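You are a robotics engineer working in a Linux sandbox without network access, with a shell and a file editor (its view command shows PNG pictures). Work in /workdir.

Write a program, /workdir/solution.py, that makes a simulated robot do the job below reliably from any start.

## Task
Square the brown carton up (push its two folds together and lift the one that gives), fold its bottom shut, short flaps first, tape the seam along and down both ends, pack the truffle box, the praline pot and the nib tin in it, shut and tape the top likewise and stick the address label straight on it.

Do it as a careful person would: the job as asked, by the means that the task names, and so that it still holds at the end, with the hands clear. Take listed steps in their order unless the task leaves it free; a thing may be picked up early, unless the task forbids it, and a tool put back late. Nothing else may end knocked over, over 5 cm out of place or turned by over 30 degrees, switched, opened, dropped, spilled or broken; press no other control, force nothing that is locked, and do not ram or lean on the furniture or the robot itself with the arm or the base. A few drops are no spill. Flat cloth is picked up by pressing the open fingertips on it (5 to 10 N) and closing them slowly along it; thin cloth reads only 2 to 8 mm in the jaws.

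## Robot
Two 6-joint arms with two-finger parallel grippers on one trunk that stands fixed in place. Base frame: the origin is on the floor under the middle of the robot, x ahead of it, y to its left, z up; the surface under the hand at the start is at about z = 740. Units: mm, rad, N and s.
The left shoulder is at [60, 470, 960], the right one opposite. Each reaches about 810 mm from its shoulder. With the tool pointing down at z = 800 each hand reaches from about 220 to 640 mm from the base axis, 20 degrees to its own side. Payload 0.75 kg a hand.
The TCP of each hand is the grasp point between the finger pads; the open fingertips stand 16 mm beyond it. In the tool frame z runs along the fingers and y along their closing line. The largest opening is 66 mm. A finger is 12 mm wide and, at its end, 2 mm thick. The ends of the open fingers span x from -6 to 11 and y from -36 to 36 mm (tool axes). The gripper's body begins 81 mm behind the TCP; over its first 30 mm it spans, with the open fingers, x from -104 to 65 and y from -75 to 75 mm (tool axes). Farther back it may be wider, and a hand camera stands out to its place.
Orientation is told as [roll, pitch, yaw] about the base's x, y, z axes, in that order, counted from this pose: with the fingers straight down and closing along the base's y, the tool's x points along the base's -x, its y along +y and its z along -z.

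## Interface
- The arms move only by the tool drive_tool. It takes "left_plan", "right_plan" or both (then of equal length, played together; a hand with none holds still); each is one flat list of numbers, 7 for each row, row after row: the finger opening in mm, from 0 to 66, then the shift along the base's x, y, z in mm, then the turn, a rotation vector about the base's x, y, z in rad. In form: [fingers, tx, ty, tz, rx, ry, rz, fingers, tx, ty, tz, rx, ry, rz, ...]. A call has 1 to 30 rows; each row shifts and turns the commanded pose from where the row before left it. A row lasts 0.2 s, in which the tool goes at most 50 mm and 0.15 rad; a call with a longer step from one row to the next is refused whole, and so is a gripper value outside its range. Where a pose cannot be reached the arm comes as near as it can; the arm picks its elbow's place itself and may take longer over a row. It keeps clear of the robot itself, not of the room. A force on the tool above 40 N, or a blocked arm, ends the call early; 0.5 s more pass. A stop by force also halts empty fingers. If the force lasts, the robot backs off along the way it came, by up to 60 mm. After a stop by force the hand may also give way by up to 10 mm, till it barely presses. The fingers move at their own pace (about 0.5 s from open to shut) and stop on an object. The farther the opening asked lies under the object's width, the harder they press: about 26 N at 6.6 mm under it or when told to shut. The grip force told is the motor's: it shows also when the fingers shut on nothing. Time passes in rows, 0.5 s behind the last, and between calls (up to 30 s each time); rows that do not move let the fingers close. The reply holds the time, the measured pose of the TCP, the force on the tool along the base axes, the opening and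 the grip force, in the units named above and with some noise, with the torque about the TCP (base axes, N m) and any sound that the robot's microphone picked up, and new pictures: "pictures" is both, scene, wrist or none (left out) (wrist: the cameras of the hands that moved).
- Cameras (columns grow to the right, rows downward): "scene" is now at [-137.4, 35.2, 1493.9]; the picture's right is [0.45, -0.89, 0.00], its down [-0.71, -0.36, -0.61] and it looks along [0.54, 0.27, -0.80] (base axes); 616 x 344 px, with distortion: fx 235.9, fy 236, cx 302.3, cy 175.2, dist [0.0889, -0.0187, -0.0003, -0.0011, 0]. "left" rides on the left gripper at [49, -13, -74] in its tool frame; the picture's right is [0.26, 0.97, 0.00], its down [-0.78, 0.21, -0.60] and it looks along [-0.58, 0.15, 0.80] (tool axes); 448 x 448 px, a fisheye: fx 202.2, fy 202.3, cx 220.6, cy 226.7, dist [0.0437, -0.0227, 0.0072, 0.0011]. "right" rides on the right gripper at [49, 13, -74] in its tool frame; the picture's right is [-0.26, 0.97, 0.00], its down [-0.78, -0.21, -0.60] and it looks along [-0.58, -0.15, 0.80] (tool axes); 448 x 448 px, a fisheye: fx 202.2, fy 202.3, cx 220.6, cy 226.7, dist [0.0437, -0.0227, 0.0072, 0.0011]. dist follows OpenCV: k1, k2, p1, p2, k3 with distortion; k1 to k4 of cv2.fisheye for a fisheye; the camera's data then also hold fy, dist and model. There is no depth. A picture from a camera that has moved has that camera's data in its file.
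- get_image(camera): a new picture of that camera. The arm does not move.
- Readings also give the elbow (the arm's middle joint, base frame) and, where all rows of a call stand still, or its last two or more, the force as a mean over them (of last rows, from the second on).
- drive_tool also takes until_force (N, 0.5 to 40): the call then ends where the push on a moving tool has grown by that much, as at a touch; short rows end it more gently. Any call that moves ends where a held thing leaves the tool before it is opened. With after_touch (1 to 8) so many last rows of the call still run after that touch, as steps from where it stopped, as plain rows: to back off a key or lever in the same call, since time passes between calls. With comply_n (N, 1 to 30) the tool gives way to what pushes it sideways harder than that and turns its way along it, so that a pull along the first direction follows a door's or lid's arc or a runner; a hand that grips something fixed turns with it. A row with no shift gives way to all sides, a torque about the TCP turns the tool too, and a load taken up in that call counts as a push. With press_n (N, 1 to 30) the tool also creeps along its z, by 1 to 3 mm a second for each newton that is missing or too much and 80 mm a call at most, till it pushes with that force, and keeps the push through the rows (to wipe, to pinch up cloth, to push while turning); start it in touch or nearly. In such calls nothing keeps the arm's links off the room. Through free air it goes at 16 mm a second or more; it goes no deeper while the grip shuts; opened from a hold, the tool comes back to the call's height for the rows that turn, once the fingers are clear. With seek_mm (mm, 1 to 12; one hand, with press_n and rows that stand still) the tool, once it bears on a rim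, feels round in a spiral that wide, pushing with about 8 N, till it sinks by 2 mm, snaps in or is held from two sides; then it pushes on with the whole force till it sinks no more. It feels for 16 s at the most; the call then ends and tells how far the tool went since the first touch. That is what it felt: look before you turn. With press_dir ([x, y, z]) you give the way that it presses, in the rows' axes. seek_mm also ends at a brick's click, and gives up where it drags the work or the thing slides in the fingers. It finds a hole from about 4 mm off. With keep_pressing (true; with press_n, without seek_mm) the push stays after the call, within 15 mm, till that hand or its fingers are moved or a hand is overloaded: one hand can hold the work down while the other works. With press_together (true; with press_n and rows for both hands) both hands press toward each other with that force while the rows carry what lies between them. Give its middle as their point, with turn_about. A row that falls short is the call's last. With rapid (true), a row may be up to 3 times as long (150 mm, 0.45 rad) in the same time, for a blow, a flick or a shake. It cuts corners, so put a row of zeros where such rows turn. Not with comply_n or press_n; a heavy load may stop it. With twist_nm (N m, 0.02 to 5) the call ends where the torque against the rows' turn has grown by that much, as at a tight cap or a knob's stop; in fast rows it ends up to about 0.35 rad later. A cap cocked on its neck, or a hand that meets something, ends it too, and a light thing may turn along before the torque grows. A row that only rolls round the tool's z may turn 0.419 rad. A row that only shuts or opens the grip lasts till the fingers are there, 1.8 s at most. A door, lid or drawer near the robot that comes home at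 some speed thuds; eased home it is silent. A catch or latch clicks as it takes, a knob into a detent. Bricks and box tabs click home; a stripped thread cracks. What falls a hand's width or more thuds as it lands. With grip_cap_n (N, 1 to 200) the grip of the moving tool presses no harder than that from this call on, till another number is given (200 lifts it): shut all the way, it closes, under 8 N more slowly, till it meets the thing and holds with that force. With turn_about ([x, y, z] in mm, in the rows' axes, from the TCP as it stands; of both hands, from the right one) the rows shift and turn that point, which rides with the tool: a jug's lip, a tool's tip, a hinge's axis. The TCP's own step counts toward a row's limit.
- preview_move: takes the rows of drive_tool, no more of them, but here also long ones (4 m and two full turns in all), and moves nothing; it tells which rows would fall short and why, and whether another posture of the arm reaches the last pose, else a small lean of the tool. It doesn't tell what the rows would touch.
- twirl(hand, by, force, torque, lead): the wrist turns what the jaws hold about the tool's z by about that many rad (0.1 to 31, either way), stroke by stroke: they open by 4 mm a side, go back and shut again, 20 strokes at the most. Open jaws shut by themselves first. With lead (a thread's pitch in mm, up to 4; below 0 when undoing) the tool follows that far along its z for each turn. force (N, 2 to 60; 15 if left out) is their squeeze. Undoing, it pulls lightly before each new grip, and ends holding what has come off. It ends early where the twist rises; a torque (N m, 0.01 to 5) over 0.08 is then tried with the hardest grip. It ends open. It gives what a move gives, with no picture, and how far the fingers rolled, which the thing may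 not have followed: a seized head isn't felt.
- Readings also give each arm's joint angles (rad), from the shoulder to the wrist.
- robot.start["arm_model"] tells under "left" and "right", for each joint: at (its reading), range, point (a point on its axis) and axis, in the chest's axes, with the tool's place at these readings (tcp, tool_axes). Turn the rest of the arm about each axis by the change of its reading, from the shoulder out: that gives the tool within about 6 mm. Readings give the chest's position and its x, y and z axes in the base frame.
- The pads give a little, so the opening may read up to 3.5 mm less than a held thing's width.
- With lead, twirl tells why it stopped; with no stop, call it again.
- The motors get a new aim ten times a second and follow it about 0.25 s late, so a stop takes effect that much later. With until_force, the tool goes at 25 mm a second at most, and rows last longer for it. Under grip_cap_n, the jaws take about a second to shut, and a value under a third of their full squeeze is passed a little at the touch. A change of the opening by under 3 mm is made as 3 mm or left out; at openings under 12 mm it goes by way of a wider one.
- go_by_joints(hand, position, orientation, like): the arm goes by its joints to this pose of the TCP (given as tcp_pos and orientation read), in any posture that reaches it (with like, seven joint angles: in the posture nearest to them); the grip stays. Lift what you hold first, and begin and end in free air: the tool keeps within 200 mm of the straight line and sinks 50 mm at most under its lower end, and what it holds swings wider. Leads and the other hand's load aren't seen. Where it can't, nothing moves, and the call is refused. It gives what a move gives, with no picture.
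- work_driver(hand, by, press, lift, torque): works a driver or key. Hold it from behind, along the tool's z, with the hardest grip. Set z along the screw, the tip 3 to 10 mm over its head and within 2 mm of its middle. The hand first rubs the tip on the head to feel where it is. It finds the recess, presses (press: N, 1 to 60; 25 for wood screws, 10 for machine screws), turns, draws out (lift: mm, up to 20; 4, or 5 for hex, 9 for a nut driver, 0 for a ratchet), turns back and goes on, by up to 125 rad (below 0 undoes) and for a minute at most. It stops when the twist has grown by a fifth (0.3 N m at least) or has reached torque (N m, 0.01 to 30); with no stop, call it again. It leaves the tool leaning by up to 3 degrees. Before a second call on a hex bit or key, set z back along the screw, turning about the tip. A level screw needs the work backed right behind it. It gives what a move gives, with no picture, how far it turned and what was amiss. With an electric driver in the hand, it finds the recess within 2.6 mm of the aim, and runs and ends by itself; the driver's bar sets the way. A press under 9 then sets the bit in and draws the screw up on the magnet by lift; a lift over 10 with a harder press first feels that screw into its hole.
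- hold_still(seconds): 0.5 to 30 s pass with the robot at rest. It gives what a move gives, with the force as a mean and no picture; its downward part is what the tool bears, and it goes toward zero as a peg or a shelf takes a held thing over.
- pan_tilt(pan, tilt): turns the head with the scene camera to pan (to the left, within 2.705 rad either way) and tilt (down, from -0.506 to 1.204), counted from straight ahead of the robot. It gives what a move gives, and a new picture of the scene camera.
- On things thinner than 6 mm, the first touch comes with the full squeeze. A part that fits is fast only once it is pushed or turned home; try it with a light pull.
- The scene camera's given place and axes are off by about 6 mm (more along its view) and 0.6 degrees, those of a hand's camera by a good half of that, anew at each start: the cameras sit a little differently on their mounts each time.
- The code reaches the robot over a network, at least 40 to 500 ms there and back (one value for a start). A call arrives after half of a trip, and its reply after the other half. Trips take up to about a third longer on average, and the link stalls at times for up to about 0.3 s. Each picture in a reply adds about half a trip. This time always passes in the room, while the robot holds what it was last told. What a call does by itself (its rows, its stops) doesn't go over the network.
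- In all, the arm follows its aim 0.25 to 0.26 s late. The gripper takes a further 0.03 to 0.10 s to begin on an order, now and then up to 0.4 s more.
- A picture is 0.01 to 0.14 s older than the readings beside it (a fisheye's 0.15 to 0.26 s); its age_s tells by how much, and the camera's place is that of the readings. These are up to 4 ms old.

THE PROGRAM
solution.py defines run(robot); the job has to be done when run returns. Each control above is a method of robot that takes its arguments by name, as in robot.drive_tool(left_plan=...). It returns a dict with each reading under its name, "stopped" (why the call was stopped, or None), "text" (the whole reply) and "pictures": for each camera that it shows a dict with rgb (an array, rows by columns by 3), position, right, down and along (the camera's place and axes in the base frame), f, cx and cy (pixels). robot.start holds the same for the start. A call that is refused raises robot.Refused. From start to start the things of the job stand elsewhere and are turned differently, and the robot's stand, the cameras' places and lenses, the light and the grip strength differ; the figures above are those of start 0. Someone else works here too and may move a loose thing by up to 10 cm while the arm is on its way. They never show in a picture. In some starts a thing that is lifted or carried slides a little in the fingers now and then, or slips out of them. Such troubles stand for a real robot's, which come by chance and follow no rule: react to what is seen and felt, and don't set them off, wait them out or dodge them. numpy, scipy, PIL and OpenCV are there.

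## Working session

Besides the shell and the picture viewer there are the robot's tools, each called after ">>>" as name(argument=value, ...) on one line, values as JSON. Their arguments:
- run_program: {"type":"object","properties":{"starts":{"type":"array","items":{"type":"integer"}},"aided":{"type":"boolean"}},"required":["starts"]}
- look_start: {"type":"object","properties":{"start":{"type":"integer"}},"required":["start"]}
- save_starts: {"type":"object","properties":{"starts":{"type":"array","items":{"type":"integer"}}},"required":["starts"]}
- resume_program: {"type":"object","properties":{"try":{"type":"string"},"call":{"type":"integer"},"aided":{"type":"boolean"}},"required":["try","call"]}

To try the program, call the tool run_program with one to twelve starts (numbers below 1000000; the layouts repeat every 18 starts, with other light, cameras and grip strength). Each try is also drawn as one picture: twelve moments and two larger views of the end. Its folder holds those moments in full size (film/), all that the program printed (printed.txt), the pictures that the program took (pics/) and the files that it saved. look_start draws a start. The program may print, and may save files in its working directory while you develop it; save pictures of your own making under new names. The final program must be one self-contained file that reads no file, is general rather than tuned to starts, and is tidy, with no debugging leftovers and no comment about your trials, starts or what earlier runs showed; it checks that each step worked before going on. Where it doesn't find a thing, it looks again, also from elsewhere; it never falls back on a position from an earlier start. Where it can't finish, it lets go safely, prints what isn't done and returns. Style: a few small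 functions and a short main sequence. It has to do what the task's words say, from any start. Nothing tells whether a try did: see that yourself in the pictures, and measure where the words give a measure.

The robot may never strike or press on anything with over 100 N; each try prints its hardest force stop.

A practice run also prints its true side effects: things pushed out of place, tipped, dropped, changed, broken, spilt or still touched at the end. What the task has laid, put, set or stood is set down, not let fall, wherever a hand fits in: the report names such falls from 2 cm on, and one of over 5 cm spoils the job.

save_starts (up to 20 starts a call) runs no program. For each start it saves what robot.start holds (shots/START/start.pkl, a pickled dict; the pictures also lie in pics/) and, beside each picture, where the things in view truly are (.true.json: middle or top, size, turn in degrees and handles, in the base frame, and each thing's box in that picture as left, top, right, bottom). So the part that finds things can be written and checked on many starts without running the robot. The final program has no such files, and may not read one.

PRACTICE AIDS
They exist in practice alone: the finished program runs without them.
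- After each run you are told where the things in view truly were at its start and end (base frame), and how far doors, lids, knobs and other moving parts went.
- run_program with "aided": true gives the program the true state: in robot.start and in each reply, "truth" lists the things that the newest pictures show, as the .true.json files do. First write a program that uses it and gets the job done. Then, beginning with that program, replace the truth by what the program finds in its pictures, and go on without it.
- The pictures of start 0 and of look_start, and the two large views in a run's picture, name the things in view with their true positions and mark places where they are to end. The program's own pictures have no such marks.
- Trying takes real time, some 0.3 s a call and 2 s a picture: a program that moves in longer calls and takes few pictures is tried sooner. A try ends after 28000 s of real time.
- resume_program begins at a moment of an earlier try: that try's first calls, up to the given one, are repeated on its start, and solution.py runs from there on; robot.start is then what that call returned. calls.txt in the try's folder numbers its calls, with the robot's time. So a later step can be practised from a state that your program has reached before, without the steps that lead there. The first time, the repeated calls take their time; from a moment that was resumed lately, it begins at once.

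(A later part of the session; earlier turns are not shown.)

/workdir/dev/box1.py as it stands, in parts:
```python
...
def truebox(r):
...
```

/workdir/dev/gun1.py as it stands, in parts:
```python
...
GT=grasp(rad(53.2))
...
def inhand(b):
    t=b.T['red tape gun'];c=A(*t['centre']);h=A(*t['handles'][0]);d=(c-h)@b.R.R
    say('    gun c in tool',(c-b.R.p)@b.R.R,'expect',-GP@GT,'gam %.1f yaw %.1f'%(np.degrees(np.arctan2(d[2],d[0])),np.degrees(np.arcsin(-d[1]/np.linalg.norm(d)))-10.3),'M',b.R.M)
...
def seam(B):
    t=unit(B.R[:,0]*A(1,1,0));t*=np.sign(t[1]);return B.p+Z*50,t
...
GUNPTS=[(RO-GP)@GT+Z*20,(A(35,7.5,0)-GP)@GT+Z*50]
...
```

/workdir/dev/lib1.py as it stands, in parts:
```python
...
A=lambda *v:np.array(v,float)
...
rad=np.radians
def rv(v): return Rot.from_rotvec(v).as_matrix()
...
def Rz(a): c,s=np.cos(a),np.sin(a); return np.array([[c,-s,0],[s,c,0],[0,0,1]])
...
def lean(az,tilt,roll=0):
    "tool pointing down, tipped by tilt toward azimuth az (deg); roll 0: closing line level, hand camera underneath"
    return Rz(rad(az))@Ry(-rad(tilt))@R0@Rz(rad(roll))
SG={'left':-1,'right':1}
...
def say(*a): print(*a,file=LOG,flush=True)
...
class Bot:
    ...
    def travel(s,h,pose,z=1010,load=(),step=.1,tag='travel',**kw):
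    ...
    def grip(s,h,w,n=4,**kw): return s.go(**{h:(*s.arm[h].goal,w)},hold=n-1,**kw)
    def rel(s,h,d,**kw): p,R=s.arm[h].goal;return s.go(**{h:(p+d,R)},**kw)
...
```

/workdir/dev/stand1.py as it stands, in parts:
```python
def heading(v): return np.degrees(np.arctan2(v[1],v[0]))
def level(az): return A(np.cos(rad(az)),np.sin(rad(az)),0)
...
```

```bash
cd /workdir; cat dev/box1.py dev/stand1.py dev/fold1.py; cat dev/mk.sh
```

```text
def tip(p,R,*w): return (np.array(p,float)-16*R[:,2],R,*w)
SIDES=('left','right','front','back')
class Box:
    "origin in the middle; axes: toward left wall, toward back wall, toward the top"
    def __init__(s,p,R,th): s.p,s.R,s.th=np.array(p,float),R,th
    def wall(s,n):
        "middle, outward normal, direction along the crease, half width (own axes)"
        d=A(-np.cos(s.th),np.sin(s.th),0);m=A(d[1],-d[0],0)
        return {'left':(110*X+2*m,m,d,75),'right':(-110*X-2*m,-m,-d,75),'front':(-75*d-2*Y,-Y,X,110),'back':(75*d+2*Y,Y,-X,110)}[n]
    def hinge(s,n,end):
        "pivot, open direction, inward direction, axis (base frame); end -1 bottom, +1 top"
        c,m,e,_=s.wall(n);return s.p+s.R@(c+Z*end*(44 if n in('left','right') else 48)),s.R[:,2]*end,-s.R@m,s.R@e
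    def at(s,*v): return s.p+s.R@A(*v)
def truebox(r):
    T={t['name'][13:]:t for t in r['truth'] if t['name'].startswith('brown carton')}
    th=[T[n+' wall']['now'] if n!='back' else 180-T['back wall']['now'] for n in('left','right','back') if n+' wall' in T]
    B=Box(A(0,0,0),np.eye(3),rad(np.mean(th)) if th else np.pi/2);P=[];Q=[]
    for n in SIDES:
        for e,w in((-1,' bottom flap'),(1,' top flap')):
            if n+w in T: P.append(B.hinge(n,e)[0]);Q.append(T[n+w]['pivot'])
        w=n+' wall' if n!='front' else ''
        if w in T: P.append(B.wall(n)[0]);Q.append(T[w]['centre'])
    P,Q=np.array(P),np.array(Q);R,e=Rot.align_vectors(Q-Q.mean(0),P-P.mean(0));B.R=R.as_matrix();B.p=Q.mean(0)-B.R@P.mean(0)
    say('    box',B.p.round(),'a',B.R[:,0],'c',B.R[:,2],'th %.0f n%d e%.1f'%(np.degrees(B.th),len(P),e));return B
def onflap(H,r,a,off=6,s=0):
    P,d,n,e=H;a=rad(a);return P+(d*np.cos(a)+n*np.sin(a))*r+(d*np.sin(a)-n*np.cos(a))*off+e*s
WATCH[:]=[];DRY=False
def heading(v): return np.degrees(np.arctan2(v[1],v[0]))
def level(az): return A(np.cos(rad(az)),np.sin(rad(az)),0)
def stand(b,B,roof='back',end=-1,to=(411,-152),psi=128,sy=-1):
    P,d,n,e=B.hinge(roof,end);d=unit(d*A(1,1,0));e=np.cross(Z,-d)
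    D=frame(-d,y=sy*Z);pitch=lambda a:rv(e*rad(a))@D
    f=level(psi-90);D2=frame(-Z,y=sy*f);g=P+d*5;to=A(*to,740+(76+96 if end<0 else 98)+5)+f*77
    way=[(P+d*100+Z*110,pitch(30),60),(P+d*104+Z*24,pitch(14)),(P+d*50+Z*14,pitch(5)),(g,D),(g+Z*80,pitch(15)),(g+Z*130-d*30,pitch(50)),(to+Z*40,D2),(to,D2)]
    b.jump('right',*way,tag='over')
    b.go(right=way[1],v=20,hold=2)
    b.go(right=way[2:4],v=10,hold=2,pictures='both',tag='in')
    b.grip('right',0,free=False,tag='pinch')
    b.go(right=way[4:7],v=15,wr=.08,hold=2,pictures='scene',free=False,tag='up');truebox(b.last)
    b.go(right=(to+Z*15,D2),v=10,hold=2)
    b.go(right=(to,D2),v=4,hold=2,pictures='scene',free=False,tag='down');truebox(b.last)
    b.grip('right',40,free=False)
    b.rel('right',Z*60,v=15,pictures='scene',tag='off');return truebox(b.last)
PARK={'left':(A(330,220,1060),lean(-60,20)),'right':(A(400,-430,1060),lean(10,20))}
def ends(B):
    return ('left','right') if B.R[1,0]>0 else ('right','left')
def sides(B):
    "far, near"
    return ('back','front') if B.R[0,1]>0 else ('front','back')
def shorts(b,B,end):
    H=dict(zip(SG,(B.hinge(n,end) for n in ends(B))))
    def f(h,r,a,off,t): return tip(onflap(H[h],r,a,off),lean(heading(H[h][2]),t,0),60)
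    both=lambda *k:{h:f(h,*k) for h in SG}
    for h in ('right','left'): b.travel(h,f(h,65,0,25,55))
    b.go(**both(58,0,15,55),v=15,hold=2)
    for a,r,t in ((10,58,55),(30,58,55),(50,55,55),(70,50,52),(95,45,50),(100,45,50)):
        b.go(**both(r,a,7,t),v=6,hold=1,tag='s%d'%a,pictures='scene')
    b.wait(2);b.look()
    b.go(**{h:[f(h,50,a,10,55) for a in(70,50,30)] for h in SG},v=10)
    b.travel('left',PARK['left'],pictures='scene');return truebox(b.last)
def crease(b,B,n,end,w=26,t=4):
    P,d,m,e=B.hinge(n,end);R=frame(-Z,y=m*np.sign(m[1]))
    at=lambda w,z,gap:tip(P+m*(w/2-2-gap)+Z*z,R,w)
    b.travel('right',at(58,60,10))
    b.go(right=at(58,0,10),v=6,hold=1)
    b.go(right=at(58,-27,10),v=5,hold=2,tag='down')
    b.go(right=at(50,-27,2),v=5,hold=2)
    for k in range(2): b.go(right=at(w,-27,0),v=4,hold=3,pictures='scene' if k else 'none',free=False,tag='w%d'%w)
    b.wait(t)
    b.go(right=at(54,-27,6),v=5,hold=2,free=False)
    b.go(right=at(54,60,6),v=12,hold=1,pictures='scene',tag='off');return truebox(b.last)
def longs(b,B,end,s=35):
    H=dict(zip(SG,(B.hinge(n,end) for n in sides(B))));t=B.R[:,0]*np.sign(B.R[1,0])
    def f(h,r,a,off): return tip(onflap(H[h],r,a,off)+t*s,lean(heading(H[h][2])+{'left':50,'right':40}[h],50,0),0)
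    both=lambda *k:{h:f(h,*k) for h in SG}
    for h in ('right','left'): b.travel(h,f(h,75,0,25))
    b.go(**both(62,0,20),v=15,hold=2)
    b.go(**both(62,0,8),v=6,hold=1)
    for a in range(8,90,8):
        for h in SG: b.arm[h].push=-onflap((0*Z,*H[h][1:]),0,a,4*min(1,a/22))
        b.go(**both(62-a/11,a,6),v=5,hold=1,tag='l%d'%a,pictures='scene',gain=.4);truebox(b.last)
    b.wait(6);truebox(b.look())
    for h in SG: b.arm[h].push=0*Z
    b.go(**{h:[f(h,58,a,10) for a in(70,50,35)] for h in SG},v=10,free=False)
    for h in SG: b.travel(h,PARK[h],pictures='scene')
    return truebox(b.last)
#!/bin/bash
cat /workdir/dev/lib1.py - > /workdir/solution.py
```

```bash
cd /workdir; cat dev/gun1.py dev/flip1.py dev/e27.py dev/e28.py
```

```text
grasp=lambda g:np.c_[A(np.cos(g),0,np.sin(g)),-Y,A(np.sin(g),0,-np.cos(g))]
GT=grasp(rad(53.2))
GP=A(-44,-12.5,0)
RO=A(141.5,-51,0)
def gunR(t,phi):
    w=np.cross(Z,t);return np.c_[-Z,np.cross(w,-Z),w]@Rz(-rad(phi))
def gun(p,t,phi):
    G=gunR(t,phi);return (p+G@(GP-RO),G@GT)
def inhand(b):
    t=b.T['red tape gun'];c=A(*t['centre']);h=A(*t['handles'][0]);d=(c-h)@b.R.R
    say('    gun c in tool',(c-b.R.p)@b.R.R,'expect',-GP@GT,'gam %.1f yaw %.1f'%(np.degrees(np.arctan2(d[2],d[0])),np.degrees(np.arcsin(-d[1]/np.linalg.norm(d)))-10.3),'M',b.R.M)
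def pick(b):
    G=Rz(rad(10));g=A(504,-466,769)+G@A(-42,-17,-4);D=G@grasp(rad(44))
    b.travel('right',(g+Z*70,D,50),z=900)
    b.go(right=(g+Z*20,D),v=15,hold=2)
    b.go(right=(g,D),v=5,hold=2)
    b.grip('right',0,tag='grip',free=False)
    b.rel('right',Z*60,v=8,hold=3,tag='lift',free=False)
    b.rel('right',Z*260,v=20,hold=3,pictures='both',tag='lift');inhand(b)
def seam(B):
    t=unit(B.R[:,0]*A(1,1,0));t*=np.sign(t[1]);return B.p+Z*50,t
def holddown(b,B,s=8,f=9):
    c,t=seam(B);R=lean(heading(-t),50,0);at=lambda z:tip(c+t*s+Z*z,R,66)
    b.travel('left',at(55))
    b.go(left=at(36),v=6,hold=1)
    for z,k in((22,.3),(10,.7),(3,1)): b.L.push=-Z*f*k;b.go(left=at(z),v=5,hold=1,free=False)
    b.go(left=at(3),hold=2,pictures='scene',tag='hold',free=False);return truebox(b.last)
GUNPTS=[(RO-GP)@GT+Z*20,(A(35,7.5,0)-GP)@GT+Z*50]
def armed(b): b.R.at=(RO-GP)@GT;b.R.com=(A(30,0,0)-GP)@GT;b.R.weight=4
def roller(b,c,t):
    g=b.T['red tape gun'];w=np.cross(Z,t);C=A(*g['centre']);d=unit(C-A(*g['handles'][0]));a=np.arctan2(d@t,-d[2])+rad(10.3)
    r=A((C-c)@t,C[2]-c[2])+141.5*A(np.sin(a),-np.cos(a))+51*A(np.cos(a),np.sin(a))
    say('    phi %.0f s,z %s lat %.1f M %.2f'%(np.degrees(a),r.round(1),(C-c)@w+141*d@w,b.R.M@w))
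def flip(b,B,to=(411,-152),psi=128,mid=114,f=10,sg=-1,w=50):
    c,t=seam(B);p0=c-Z*63;a0=heading(t);p1=A(400,-135,892);p2=A(*to,803)
    def both(p,az,tilt,turn,gap=0):
        t=level(az);R=rv(t*rad(turn)*sg)@lean(az,tilt if turn<90 else 180-tilt,180);L=lean(-81,60)
        return {'right':(p-t*(114+gap+6*np.cos(rad(tilt)))-R@A(2,0,16),R,w,t*F),'left':(p+t*(116+gap)-L@A(0,0,16),L,0,-t*F)}
    def go(*way,**k):
        for h in SG: b.arm[h].soft=.1 if F else .003;b.arm[h].at=A(2,0,-20)
        P=[both(*x) for x in way];b.go(**{h:[p[h] for p in P] for h in SG},**{'v':2.5 if F else 6,'wr':.02 if F else .08,'free':False,'hold':1,'pictures':'scene' if k.get('tag') else 'none',**k})
        if k.get('tag'): truebox(b.last)
    F=0
    for h in SG: b.travel(h,both(p0+Z*20,a0,60,0,35)[h],z=950)
    go((p0,a0,60,0,20),free=True,hold=2);go((p0,a0,60,0,6),free=True,v=5);go((p0,a0,60,0),v=3)
    for F in(f/2,f): go((p0,a0,60,0),hold=2)
    go((p0+Z*15,a0,60,0),tag='lift')
    for k in np.linspace(0,1,4)[1:]: go((p1*k+(p0+Z*15)*(1-k),mid*k+a0*(1-k),60+30*k,0),tag='yaw')
    for k in(45,90,135,180): go((p1,mid,90,k),wr=.12,tag='turn%d'%k)
    assert DRY or truebox(b.last).R[2,2]>.5
    for k in np.linspace(0,1,4)[1:]: go((p1*(1-k)+(p2+Z*25)*k,mid*(1-k)+psi*k,90-35*min(1,k*1.3),180),tag='back');assert DRY or truebox(b.last).p[2]>800
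    go((p2,psi,55,180),tag='down')
    for F in(f/2,0): go((p2,psi,55,180),hold=2)
    go((p2+Z*10,psi,55,180,25));go((p2+Z*150,psi,55,180,45),v=20,free=True,tag='off')
    return truebox(b.last)
def putback(b):
    G=Rz(rad(10));g=A(504,-466,769)+G@A(-42,-19,-2);D=G@GT
    b.travel('right',(g+Z*120,D),z=900,load=GUNPTS,step=.07)
    b.go(right=(g+Z*30,D),v=15,hold=2,pictures='both');inhand(b)
    b.go(right=(g+Z*8,D),v=5,hold=2)
    b.go(right=(g-Z*2,D),v=3,hold=2,free=False,tag='down')
    b.R.weight=0;b.grip('right',50,free=False)
    b.rel('right',Z*80,v=10,hold=1,pictures='both',tag='off');say(b.T['red tape gun'])
def main(b):
    flip(b,truebox(b.look()))
def main(b):
    def trial(tr,tl,azl,wl,f=10):
        B=truebox(b.look());c,t=seam(B);p0=c-Z*63;say('TRIAL',tr,tl,azl,wl,f)
        def both(p,gap=0):
            R=lean(heading(t),tr);L=lean(heading(-t)+azl,tl)
            return {'right':(p-t*(114+gap+6*np.cos(rad(tr)))-R@A(2,0,16),R,50),'left':(p+t*(114+gap+2)-L@A(0,0,16),L,wl)}
        def go(*x,F=0,**k):
            for h in SG: b.arm[h].push=t*SG[h]*F;b.arm[h].at=A(2,0,-20)
            b.go(**both(*x),**{'v':8,'free':False,'hold':1,'pictures':'scene' if k.get('tag') else 'none',**k})
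            if k.get('tag'):
                B=truebox(b.last);a=B.R[2,0]*np.sign(B.R[1,0])*114;say('ENDS F',F,'L %.0f R %.0f'%(B.p[2]+a-864,B.p[2]-a-864),b.L.F,b.R.F);return B.p[2]
        b.go(**both(p0,30),hold=1,wr=.05)
        go(p0,20,free=True,hold=2);go(p0,6,free=True,v=5);go(p0,v=3)
        go(p0,F=f/2,hold=2);go(p0,F=f,hold=2)
        go(p0+Z*18,F=f,v=4,tag='lift')
        for F in (6,4,3,2,1):
            if go(p0+Z*18,F=F,tag='x',hold=2)<866 and not DRY: break
        go(p0);go(p0,30,free=True)
    c,t=seam(truebox(b.look()));b.travel('left',(c+t*170-Z*30,lean(-46,84),0),z=950)
    b.travel("right",(c-t*170-Z*30,lean(heading(t),70)),z=950)
    trial(78,85,4,0);trial(72,78,4,0);trial(66,80,18,0);trial(78,72,4,0)
```

```bash
cd /workdir; cat dev/dry.py; cat dev/show.py; cat dev/lg.sh; cat dev/open1.py; cat dev/e26.py; cat /tmp/s.py
```

```text
# dry run of solution.py against an ideal robot: checks joint limits and reach.  usage: dry.py [run idx] ; env V=1 verbose
import sys,pickle,os,glob,numpy as np
os.chdir('/tmp');sys.path.insert(0,'/workdir')
import solution as S
class Fake:
    def __init__(s):
        s.start=pickle.load(open(sorted(glob.glob('/workdir/runs/'+(sys.argv[1] if len(sys.argv)>1 else '012')+'*'))[-1]+'/log.pkl','rb'))[int(sys.argv[2]) if len(sys.argv)>2 else 0];s.cur=dict(s.start);s.cur['stopped']=None;s.cur['text']=''
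    def __getattr__(s,n): return lambda **k:dict(s.cur)
    def go_by_joints(s,**k): print('by joints',k['hand']);return dict(s.cur)
    def drive_tool(s,**k):
        for h in('left','right'):
            a=s.b.arm[h];q=a.aim-a.off-S.flex(a.aim);p,R=S.fk(h,q)[:2]
            if np.linalg.norm(S.fk(h,q)[3]-S.sh(h))>600: print('REACH',h,p.round())
            s.cur[h+'_tcp_pos']=p;s.cur[h+'_orientation']=S.to_rpy(R);s.cur[h+'_joint angles']=np.insert(q,2,0)
        if os.environ.get('Q'): print('      q',s.b.L.aim,s.b.R.aim)
        return dict(s.cur)
f=Fake();f.b=S.Bot(f);S.LOG=sys.stdout if os.environ.get('V') else open(os.devnull,'w')
S.inhand=S.roller=lambda *b:None;S.DRY=True
if os.environ.get('X'): b=f.b;exec(os.environ['X'],dict(vars(S),b=b))
else: S.main(f.b)
print('ok')
# show.py run [cam] [idx...] : montage of logged pictures (scene cropped round the work)
import sys,glob,pickle,cv2,numpy as np
sys.path.insert(0,'/workdir/dev')
from cam import proj
import os
run=sorted(glob.glob('/workdir/runs/*'+sys.argv[1]+'*'))[-1] if sys.argv[1]!='-' else sorted(glob.glob('/workdir/runs/*'))[-1]
cams=sys.argv[2].split(',') if len(sys.argv)>2 else ['scene'];idx=[int(a) for a in sys.argv[3:]]
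L=pickle.load(open(run+'/log.pkl','rb'));ims=[];S=int(os.environ.get('S',390));W=int(os.environ.get('W',85))
for i,r in enumerate(L):
    if (idx and i not in idx) or (not idx and i==0): continue
    for cam in cams:
        c=(r.get('pictures') or {}).get(cam)
        if c is None: continue
        im=c['rgb'][:,:,::-1]
        if cam=='scene':
            u=proj(c,eval(os.environ.get('C','[400,-120,850]')));im=cv2.getRectSubPix(np.ascontiguousarray(im),(2*W,2*W),(float(u[0]),float(u[1])))
        im=cv2.resize(im,(S,S),interpolation=cv2.INTER_CUBIC);cv2.putText(im,'%d %s %s'%(i,cam[0],r.get('tag','')),(3,14),0,.5,(0,255,255),1);ims.append(im)
cols=min(len(ims),int(os.environ.get('N',4)))
while len(ims)%cols: ims.append(ims[0]*0)
cv2.imwrite('/tmp/m.png',np.vstack([np.hstack(ims[i:i+cols]) for i in range(0,len(ims),cols)]))
#!/bin/bash
cat $(ls -d /workdir/runs/* | tail -1)/log.txt | grep -v '>> taken' | sed -E "s/ (${X:-btf|ftf|ltf|rtf|rw|bw})=-?[0-9]+//g; s/ +/ /g" | cut -c1-190
def flat(b):
    B=truebox(b.look());return B,B.at(*B.wall('front')[0])*A(1,1,0)+Z*744,unit(B.R[:,0]*A(1,1,0))
def opening(b,top=172):
    D=lean(0,0,0)
    b.go(right=(A(470,-180,830),D,66),left=(A(330,200,950),lean(-90,10,0),66),tag='over',joints=True)
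    b.go(right=(A(470,-180,775),D),v=15,hold=2)
    b.go(right=(A(470,-180,764),D),v=4,hold=2,free=False)
    b.go(right=(A(395,-205,764),D),v=10,tag='drag',free=False,hold=2)
    b.go(right=(A(395,-205,850),D))
    B,c,u=flat(b);az=np.degrees(np.arctan2(u[1],u[0]))
    RL=lambda t:lean(az-180,t,0);RR=lean(az,26,0);lf=c+u*110;rf=c-u*260
    b.go(right=tip(rf-u*20+Z*80,RR),left=tip(lf+u*15+Z*100,RL(10)),tag='near',joints=True)
    b.go(right=tip(rf-u*17+Z*12,RR),left=tip(lf+u*13+Z*12,RL(10)),v=12,hold=2)
    b.go(right=tip(rf-u*17+Z*4,RR),left=tip(lf+u*10+Z*2,RL(10)),v=4,hold=2)
    b.go(left=tip(lf+u*10-Z*11,RL(10)),v=4,hold=2,free=False)
    b.go(right=tip(rf+u*22+Z*4,RR),v=5,hold=2,tag='squeeze',free=False)
    arc=lambda a:(Z*np.sin(rad(a))-u*np.cos(rad(a)))*150-u*220
    b.go(right=[tip(lf+arc(a)+u*(26-a/5)-Z*3,RR) for a in(8,16,25,40,55)],v=6,pictures='scene',tag='a55',free=False,hold=2)
    for d,a,t in((0,58,12),(70,60,14),(110,75,32),(140,90,45),(150,102,52)):
        o=lf-u*d
        b.go(left=tip(o+u*4+Z*2,RL(t)),right=tip(o+arc(a)-Z*2,RR),v=6,pictures='scene',tag='a%d'%a,free=False,hold=2)
    B=truebox(b.last);o=B.at(*B.wall('front')[0])*A(1,1,0)+Z*744+u*110
    b.go(left=tip(o+u*45+Z*10,RL(50)),v=15,free=False)
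    b.go(left=tip(o+u*120+Z*170,RL(30)),v=20,pictures='scene')
    b.go(left=(A(330,250,1000),lean(-60,20)),joints=True)
    b.go(right=[tip(o+arc(a)+Z*0,RR) for a in (115,125,135,139)],v=8,pictures='scene',tag='a135',free=False,hold=2);b.wait(8)
    b.go(right=[tip(o+arc(a)+Z*5,RR) for a in (130,115,100,85,75)],v=8,tag='back',free=False)
    b.rel('right',Z*40-u*40,pictures='scene',v=15);truebox(b.last)
def main(b):
    B=truebox(b.look());B=holddown(b,B);c,t=seam(B);e=c-t*114;f=c+t*114;w=np.cross(Z,t);armed(b);b.R.weight=0
    def roll(p,P,tag,**k): b.go(right=gun(p,t,P),**{'v':5,'wr':.05,'hold':1,'free':False,'pictures':'scene','tag':tag,**k});roller(b,c,t)
    def press(way,n,F,tag,**k):
        b.go(right=[gun(p,t,P) for p,P in way],**{'v':5,'wr':.05,'hold':1,'free':False,'pictures':'scene','tag':tag,'press_n':F,'press_dir':[*map(float,n)],**k});roller(b,c,t)
    P=45
    b.travel('right',gun(e-t*50+Z*10,t,P),z=930,load=GUNPTS,step=.07,pictures='both');inhand(b)
    roll(e-t*35-Z*42,P,'',v=15,free=True,hold=2)
    roll(e-t*18-Z*42,P,'near',free=True,hold=2)
    press([(e-t*14-Z*42,P)],t,2,'touch',hold=10)
    press([(e-t*12-Z*22,P)],t,2,'z22',v=3)
    press([(e-t*12-Z*4,P)],t,2,'z4',v=3)
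    roll(e-t*13+Z*15,P,'up');roll(e+t*12+Z*15,35,'over')
    press([(e+t*12+Z*13,35)],-Z,3,'top',hold=8)
    for s,P in((50,28),(85,20)): press([(e+t*s+Z*12,P)],-Z,3,'s%d'%s)
    b.L.push=0*Z;b.rel('left',Z*45+t*30,v=8,tag='Loff',free=False)
    R=lean(heading(-t)-45,50);at=lambda z:tip(c+t*60-w*58+Z*z,R,0)
    b.go(left=at(40),v=15,hold=1);b.go(left=at(8),v=6,hold=1);b.L.push=-Z*9;b.go(left=at(3),v=3,hold=2,free=False,tag='Lhold')
    for s,P in((130,0),(175,-25),(218,-48)): press([(e+t*s+Z*12,P)],-Z,3,'s%d'%s)
    P=-52
    roll(f+t*14+Z*13,P,'out');roll(f+t*14-Z*8,P,'down')
    press([(f+t*13-Z*8,P)],-t,2,'touch',hold=8)
    for z in(-30,-55): press([(f+t*12+Z*z,P)],-t,2,'z%d'%z,v=3)
    for P in(-42,-34,-26): roll(f+t*max(12,23*np.cos(rad(P))+13.5*np.sin(rad(P)))-Z*55,P,'P%d'%P)
    roll(f+t*45-Z*50,P,'off');roll(f+t*45+Z*40,P,'off',v=10)
    b.travel('right',gun(e-t*50+Z*100,t,10),z=960,load=GUNPTS,step=.07,pictures='both')
    b.L.push=0*Z;b.rel('left',Z*45,v=8,tag='Loff',free=False)
    b.travel('left',(f+t*130+Z*50,lean(heading(-t),45)),pictures='both');truebox(b.last)
import sys;sys.path.insert(0,'/workdir/dev')
from lib1 import *
exec(open('/workdir/dev/box1.py').read());exec(open('/workdir/dev/stand1.py').read());exec(open('/workdir/dev/gun1.py').read())
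def marg(h,P):
    Q=follow(h,ik(h,*P[0][:2]),P);m=np.minimum(Q-LO,HI-Q).min(0);m[2]=Q[:,2].min()-.2;return m,Q[:,4].min()
def tapeway(c,t):
    e=c-t*114;f=c+t*114
    W=[(e-t*35-Z*48,45),(e-t*12-Z*48,45),(e-t*13+Z*15,45)]+[(e+t*s+Z*12,P) for s,P in((12,35),(50,28),(85,20),(130,0),(175,-25),(218,-48))]+[(f+t*14+Z*13,-52),(f+t*12-Z*52,-52),(f+t*14-Z*52,-33),(f+t*45-Z*50,-30),(f+t*45+Z*40,-30)]
    return [gun(p,t,P) for p,P in W]
for az in (122,128,134):
 for cx,cy in((411,-152),(395,-152),(380,-152),(395,-130),(380,-130),(395,-175)):
    t=level(az);o='%d %d %d'%(az,cx,cy)
    for z in(914,840):
        m,q5=marg('right',tapeway(A(cx,cy,z),t));o+=' | tape %.2f(q%d) q5min %.2f'%(m.min(),m.argmin()+1,q5)
    p=A(cx,cy,814);R=lean(az,84);m,_=marg('right',[(p-t*g-R[:,2]*16,R) for g in(114,134)]);o+=' | flipR %.2f(q%d)'%(m.min(),m.argmin()+1)
    R=lean(az+185,84,-12);m,_=marg('left',[(p+t*g-R[:,2]*16,R) for g in(114,134)]);o+=' L %.2f(q%d)'%(m.min(),m.argmin()+1)
    print(o)
```

```bash
cd /workdir; cat > dev/flip1.py <<'E'
def flip(b,B,to=(383,-168),psi=125,mid=122,f=9,sg=-1,w=50,dz=74):
    c,t=seam(B);p0=c-Z*dz;a0=heading(t);p1=A(390,-150,895);p2=A(*to,740+dz)
    def both(p,az,tilt,turn,gap=0):
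        t=level(az);R=rv(t*rad(turn)*sg)@lean(az,tilt if turn<90 else 180-tilt,180);L=lean(az+187,82,15)
        return {'right':(p-t*(114+gap+6*np.cos(rad(tilt)))-R@A(2,0,16),R,w,t*F),'left':(p+t*(114+gap)-L@A(2,0,16),L,0,-t*F)}
    def go(*way,**k):
        for h in SG: b.arm[h].soft=.1 if F else .003;b.arm[h].at=A(2,0,-20)
        P=[both(*x) for x in way];b.go(**{h:[p[h] for p in P] for h in SG},**{'v':4 if F else 6,'wr':.03 if F else .08,'free':False,'hold':1,'pictures':'scene' if k.get('tag') else 'none',**k})
        if k.get('tag'): truebox(b.last)
    F=0
    for h in SG: b.travel(h,both(p0+Z*25,a0,82,0,35)[h],z=950)
    go((p0,a0,83,0,20),free=True,hold=2);go((p0,a0,83,0,6),free=True,v=5);go((p0,a0,83,0),v=3)
    for F in(f/2,f): go((p0,a0,83,0),hold=2)
    go((p0+Z*15,a0,83,0),tag='lift')
    go((p1,mid,90,0),tag='yaw')
    for k in(45,90,135,180): go((p1,mid,90,k),wr=.12,tag='turn%d'%k)
    assert DRY or truebox(b.last).R[2,2]>.5
    go((p2+Z*25,psi,83,180),tag='back');assert DRY or truebox(b.last).p[2]>795
    go((p2,psi,83,180),tag='down',v=3)
    for F in(f/2,0): go((p2,psi,83,180),hold=2)
    go((p2+Z*10,psi,80,180,20));go((p2+Z*150,psi,65,180,45),v=20,free=True,tag='off')
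    return truebox(b.last)
def putback(b):
    G=Rz(rad(10));g=A(504,-466,769)+G@A(-42,-19,-2);D=G@GT
    b.travel('right',(g+Z*120,D),z=900,load=GUNPTS,step=.07)
    b.go(right=(g+Z*30,D),v=15,hold=2,pictures='both');inhand(b)
    b.go(right=(g+Z*8,D),v=5,hold=2)
    b.go(right=(g-Z*2,D),v=3,hold=2,free=False,tag='down')
    b.R.weight=0;b.grip('right',50,free=False)
    b.rel('right',Z*80,v=10,hold=1,pictures='both',tag='off');say(b.T['red tape gun'])
E
cat dev/box1.py dev/stand1.py dev/fold1.py dev/gun1.py dev/flip1.py dev/e27.py | dev/mk.sh; Q=1 python3 dev/dry.py 042 13 | cut -c1-130
```

```text
      q [ 1.26  0.63  2.07 -2.62  1.04  2.66] [ 0.01  1.03  0.52  0.77  2.05 -1.99]
      q [ 1.26  0.63  2.07 -2.62  1.04  2.66] [ 0.01  1.03  0.52  0.77  2.05 -1.99]
      q [ 1.26  0.63  2.07 -2.62  1.04  2.66] [ 0.01  1.03  0.52  0.77  2.05 -1.99]
      q [ 1.26  0.63  2.07 -2.62  1.04  2.66] [0.07 1.15 0.88 1.16 2.   0.97]
      q [ 1.26  0.63  2.07 -2.62  1.04  2.66] [0.07 1.15 0.88 1.16 2.   0.97]
      q [ 1.26  0.63  2.07 -2.62  1.04  2.66] [0.07 1.15 0.88 1.16 2.   0.97]
      q [ 1.24  0.73  1.99 -2.64  1.05  2.68] [0.09 1.19 0.92 1.16 1.97 0.92]
      q [ 1.23  0.74  1.93 -2.64  1.01  2.66] [0.11 1.16 0.98 1.16 1.94 0.89]
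      q [ 1.23  0.75  1.91 -2.64  1.    2.65] [0.12 1.15 1.01 1.16 1.92 0.88]
      q [ 1.23  0.75  1.91 -2.64  1.    2.65] [0.12 1.15 1.01 1.16 1.92 0.88]
      q [ 1.23  0.75  1.91 -2.64  1.    2.65] [0.12 1.15 1.01 1.16 1.92 0.88]
      q [ 1.23  0.71  1.92 -2.63  0.97  2.64] [0.12 1.11 1.03 1.17 1.93 0.9 ]
      q [ 1.21  0.59  1.97 -2.73  0.88  2.65] [0.08 0.94 1.33 1.25 1.93 0.81]
      q [ 1.21  0.59  1.97 -2.73  0.88  2.65] [0.08 0.95 1.32 1.25 1.93 0.03]
      q [ 1.21  0.59  1.97 -2.73  0.88  2.65] [ 0.08  0.95  1.32  1.25  1.93 -0.76]
      q [ 1.21  0.59  1.97 -2.73  0.88  2.65] [ 0.08  0.94  1.33  1.25  1.93 -1.54]
      q [ 1.21  0.59  1.97 -2.73  0.88  2.65] [ 0.08  0.94  1.33  1.25  1.93 -2.33]
      q [ 1.28  0.78  1.84 -2.6   0.97  2.62] [ 0.06  1.02  1.27  1.1   1.88 -2.4 ]
      q [ 1.28  0.85  1.81 -2.61  1.01  2.64] [ 0.06  1.09  1.23  1.09  1.87 -2.43]
      q [ 1.28  0.85  1.81 -2.61  1.01  2.64] [ 0.06  1.09  1.23  1.09  1.87 -2.43]
      q [ 1.28  0.85  1.81 -2.61  1.01  2.64] [ 0.06  1.09  1.23  1.09  1.87 -2.43]
      q [ 1.3   0.8   1.91 -2.61  1.04  2.66] [ 0.03  1.06  1.2   1.05  1.88 -2.4 ]
      q [ 1.32  0.36  2.06 -2.45  0.81  2.44] [ 0.02  0.71  1.16  0.93  1.93 -2.13]
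ok
```

>>> resume_program(try="042_start0", call=160, aided=true)

```text
start 0: the program ran to its end; ended at 440 s after 22 calls; force stops 0; side effects: order box right is still touched; order box left is still touched; picture: runs/050_start0/film.png
truly, at the start (base frame, mm): truffle box middle [578.0, 88.0, 757.0], turned 3.0 degrees; brown carton inside top [438.0, -55.0, 818.0], turned -90.0 degrees; praline pot middle [405.0, 134.0, 773.0], turned 6.0 degrees; nib tin middle [380.0, 346.0, 776.0], turned 5.0 degrees; address label middle [615.0, 200.0, 815.0], turned -90.0 degrees; brown carton left bottom flap middle [398.0, -20.0, 748.0], turned to 0.0 degrees (shut 90.0, open 0.0); brown carton front bottom flap middle [394.0, -55.0, 742.0], turned to 0.0 degrees (shut 90.0, open 0.0); brown carton back bottom flap middle [394.0, -205.0, 751.0], turned to 0.0 degrees (shut 90.0, open 0.0); brown carton left wall middle [480.0, -20.0, 748.0], turned to 2.0 degrees (shut 90.0, open 0.0); brown carton back wall middle [480.0, -205.0, 751.0], turned to 178.0 degrees (shut 90.0, open 0.0); brown carton left top flap middle [562.0, -20.0, 748.0], turned to 0.0 degrees (shut 90.0, open 0.0); brown carton front top flap middle [566.0, -55.0, 742.0], turned to 0.0 degrees (shut 90.0, open 0.0)
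truly, at the end (base frame, mm): brown carton middle [454.0, -117.0, 799.0], turned -56.0 degrees; truffle box middle [578.0, 88.0, 757.0], turned 3.0 degrees; praline pot middle [405.0, 134.0, 773.0], turned 6.0 degrees; nib tin middle [380.0, 346.0, 776.0], turned 5.0 degrees; address label middle [615.0, 200.0, 815.0], turned -90.0 degrees; brown carton left wall middle [329.0, -67.0, 811.0], turned to 89.5 degrees (shut 90.0, open 0.0); brown carton right wall middle [452.0, -253.0, 790.0], turned to 89.5 degrees (shut 90.0, open 0.0); brown carton right top flap middle [458.0, -258.0, 872.0], turned to 0.0 degrees (shut 90.0, open 0.0); brown carton left top flap middle [334.0, -73.0, 893.0], turned to -0.0 degrees (shut 90.0, open 0.0); brown carton left bottom flap middle [347.0, -96.0, 763.0], turned to 89.9 degrees (shut 90.0, open 0.0); brown carton right bottom flap middle [428.0, -218.0, 750.0], turned to 89.9 degrees (shut 90.0, open 0.0); brown carton back bottom flap middle [356.0, -179.0, 753.0], turned to 90.2 degrees (shut 90.0, open 0.0); brown carton front bottom flap middle [419.0, -135.0, 752.0], turned to 90.2 degrees (shut 90.0, open 0.0); brown carton back wall middle [327.0, -203.0, 802.0], turned to 90.5 degrees (shut 90.0, open 0.0); brown carton back top flap middle [333.0, -209.0, 888.0], turned to 0.8 degrees (shut 90.0, open 0.0); brown carton front top flap middle [459.0, -123.0, 885.0], turned to 0.4 degrees (shut 90.0, open 0.0)
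truly, parts that move: brown carton left bottom flap turns from 90 (shut) to 0 (open) degrees: 0 at the start, 0 to 90 on the way, 89.9 at the end; brown carton front bottom flap turns from 90 (shut) to 0 (open) degrees: 0 at the start, 0 to 90.2 on the way, 90.2 at the end; brown carton back bottom flap turns from 90 (shut) to 0 (open) degrees: 0 at the start, 0 to 90.3 on the way, 90.2 at the end; brown carton left wall turns from 90 (shut) to 0 (open) degrees: 2 at the start, 2 to 89.6 on the way, 89.5 at the end; brown carton back wall turns from 90 (shut) to 0 (open) degrees: 178 at the start, 90.5 to 178 on the way, 90.5 at the end; brown carton left top flap turns from 90 (shut) to 0 (open) degrees: 0 at the start, 0 to 0 on the way, -0 at the end; brown carton front top flap turns from 90 (shut) to 0 (open) degrees: 0 at the start, 0 to 0.4 on the way, 0.4 at the end; brown carton right wall turns from 90 (shut) to 0 (open) degrees: 89.5 at the start, 89.5 to 89.5 on the way, 89.5 at the end
```

```bash
cd /workdir; X='xx' dev/lg.sh | tail -50; S=300 N=4 python3 dev/show.py - scene
```

```text
1 look scene bbf=90 fbf=90 lbf=90 lw=90 rbf=90
 box [ 407. -140. 864.] a [-0.6 0.8 -0. ] c [ 0. 0. -1.] th 90 n10 e0.5
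4 travel t401 L [305 -8 860] e[-1.6 1.4 -8.7] 1.0d F[-1 5 4] w0.0 | 
7 travel t410 R [ 504 -270 854] e[ -2.8 2.7 -11. ] 1.1d F[-9 0 3] w49.7 | 
8 t412 L [315 -20 840] e[-0.5 1.2 -3.8] 0.5d F[-2 5 5] w0.0 R [ 499 -261 841] e[ 1.5 -0.5 0.7] 0.5d F[ 1 -1 2] w49.7 | bbf=90 fbf=90 lbf=90 lw=90 rbf=90
9 t414 L [324 -33 842] e[ 0.4 -0.4 -2.6] 0.6d F[-2 5 3] w0.0 R [ 490 -251 838] e[ 1.4 -2. -1.7] 0.3d F[11 0 -6] w49.7 | bbf=90 fbf=90 lbf=90 lw=90 rbf=90
10 t415 L [328 -38 845] e[ 0.2 -0.5 1.2] 0.2d F[-4 8 4] w0.0 R [ 485 -244 839] e[-0.3 0.2 -1. ] 0.3d F[11 0 -6] w49.9 | bbf=90 fbf=90 lbf=90 lw=90 rbf=90
11 t416 L [328 -38 845] e[ 0.3 -0.9 1. ] 0.3d F[-8 14 6] w0.0 R [ 485 -244 839] e[-0.7 -0.1 -0.8] 0.4d F[16 -8 -7] w49.9 | bbf=90 fbf=90 lbf=90 lw=90 rbf=90
12 t417 L [329 -39 845] e[ 1.2 -1.2 0.7] 0.5d F[-10 16 4] w0.0 R [ 485 -245 840] e[-0.5 -0.3 0.3] 0.4d F[ 14 -14 -5] w49.9 | bbf=90 fbf=90 lbf=90 lw=90 rbf=90
13 lift t419 L [331 -37 847] e[ 3.7 0.1 -12.4] 1.2d F[-6 5 -9] w0.0 R [ 486 -244 856] e[1. 0.7 1.4] 0.7d F[ 16 -12 -5] w49.9 | bbf=90 fbf=90 lbf=90 lw=90 rbf=90
 box [ 406. -134. 873.] a [-0.6 0.8 -0.07] c [ 0.04 -0.05 -1. ] th 90 n11 e1.3
14 yaw t422 L [321 -43 898] e[ 1.4 -1.5 -1.5] 0.5d F[-7 9 -6] w0.0 R [ 459 -261 893] e[ 0.5 -0.9 -0.3] 0.4d F[ 17 -16 -5] w49.9 | bbf=90 fbf=90 lbf=90 lw=90 rbf=90
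 box [ 388. -147. 918.] a [-0.53 0.84 -0.01] c [ 0.01 -0.01 -1. ] th 90 n11 e1.7
15 turn45 t425 L [317 -45 898] e[-2.3 -3.7 -1.1] 1.3d F[-5 6 -7] w0.0 R [ 461 -260 895] e[ 0.9 -0.3 1.5] 1.0d F[ 14 -12 -5] w49.9 | bbf=90 fbf=90 lbf=90 lw=90 rbf=90
 box [ 374. -156. 913.] a [-0.54 0.84 0.01] c [ 0.59 0.38 -0.72] th 90 n11 e1.4
16 turn90 t427 L [315 -46 898] e[-4. -4.2 -1.3] 1.5d F[-8 7 -8] w0.0 R [ 463 -259 897] e[ 2.4 -0. 2.5] 1.3d F[ 8 -12 -2] w49.9 | bbf=90 fbf=90 lbf=90 lw=90 rbf=90
 box [ 369. -158. 898.] a [-0.55 0.84 0.03] c [ 0.84 0.55 -0.01] th 90 n11 e1.5
17 turn135 t429 L [318 -44 898] e[-1. -2.5 -1.4] 1.3d F[-8 11 -6] w0.0 R [ 463 -261 900] e[ 2.5 -1.3 3.2] 1.2d F[ 16 -16 -4] w49.9 | bbf=90 fbf=90 lbf=90 lw=90 rbf=90
 box [ 376. -153. 884.] a [-0.55 0.83 0.05] c [0.62 0.37 0.7 ] th 90 n12 e1.6
18 turn180 t431 L [327 -39 898] e[ 7.9 2.7 -1.3] 0.8d F[-6 11 -6] w0.0 R [ 459 -262 898] e[ 0.4 -1.7 1.5] 0.7d F[ 12 -14 -5] w50.2 | bbf=90 fbf=90 lbf=90 lw=90 rbf=90
 box [ 392. -143. 877.] a [-0.53 0.84 0.06] c [ 0.05 -0.04 1. ] th 90 n12 e1.6
 box [ 392. -143. 877.] a [-0.53 0.84 0.06] c [ 0.05 -0.04 1. ] th 90 n12 e1.6
19 back t435 L [315 -57 838] e[ 8.1 6.9 -5.3] 1.2d F[-10 23 4] w0.0 R [ 457 -273 851] e[-1.2 2.1 7.9] 0.6d F[ 2 -16 3] w50.2 | bbf=90 fbf=90 lbf=90 lw=90 rbf=90
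 box [ 386. -158. 822.] a [-0.57 0.82 0.01] c [ 0.02 -0. 1. ] th 90 n12 e1.8
 box [ 386. -158. 822.] a [-0.57 0.82 0.01] c [ 0.02 -0. 1. ] th 90 n12 e1.8
 >> the left wrist leant on something, up to 12 N
20 down t438 L [321 -58 825] e[13.8 5.6 6.5] 1.5d F[-12 22 8] w0.0 R [ 459 -276 822] e[ 1.3 -1.4 4.4] 1.0d F[ 4 -17 2] w50.2 | bbf=90 fbf=90 lbf=90 lw=90 rbf=90
 box [ 390. -160. 802.] a [-0.55 0.83 0.08] c [ 0.06 -0.06 1. ] th 90 n12 e1.7
 >> the left wrist leant on something, up to 13 N
21 t439 L [322 -57 825] e[14.9 5.9 6.7] 1.8d F[-5 16 7] w0.0 R [ 460 -276 821] e[ 2.3 -1.6 3.5] 1.0d F[ 2 -9 3] w50.2 | bbf=90 fbf=90 lbf=90 lw=90 rbf=90
 >> left hand out of reach, approached as far as the arm can: row 1 (row 1: the arm would meet the robot's body; short by 5.0 mm and 0.017 rad)
 >> the left wrist leant on something, up to 9 N
22 t440 L [322 -58 825] e[15. 5.3 6.7] 1.7d F[-3 9 6] w0.0 R [ 461 -277 820] e[ 2.9 -2.3 1.9] 1.0d F[-5 -3 3] w49.9 | bbf=90 fbf=90 lbf=90 lw=90 rbf=90
Traceback (most recent call last):
 File "solution.py", line 179, in run
 try: main(b)
 ~~~~^^^
 File "solution.py", line 333, in main
 flip(b,truebox(b.look()))
 ~~~~^^^^^^^^^^^^^^^^^^^^^
 File "solution.py", line 322, in flip
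 go((p2+Z*10,psi,80,180,20));go((p2+Z*150,psi,65,180,45),v=20,free=True,tag='off')
 ~~^^^^^^^^^^^^^^^^^^^^^^^^^
 File "solution.py", line 309, in go
 P=[both(*x) for x in way];b.go(**{h:[p[h] for p in P] for h in SG},**{'v':4 if F else 6,'wr':.03 if F else .08,'free':False,'hold':1,'pictures':'scene' if k.get('tag') else 'none',**k})
 ~~~~^^^^^^^^^^^^^^^^^^^^^^^^^^^^^^^^^^^^^^^^^^^^^^^^^^^^^^^^^^^^^^^^^^^^^^^^^^^^^^^^^^^^^^^^^^^^^^^^^^^^^^^^^^^^^^^^^^^^^^^^^^^^^^^^^^^^^^^^^^^^^^^^^^^^^^^^^^^
TypeError: 'NoneType' object is not callable
```

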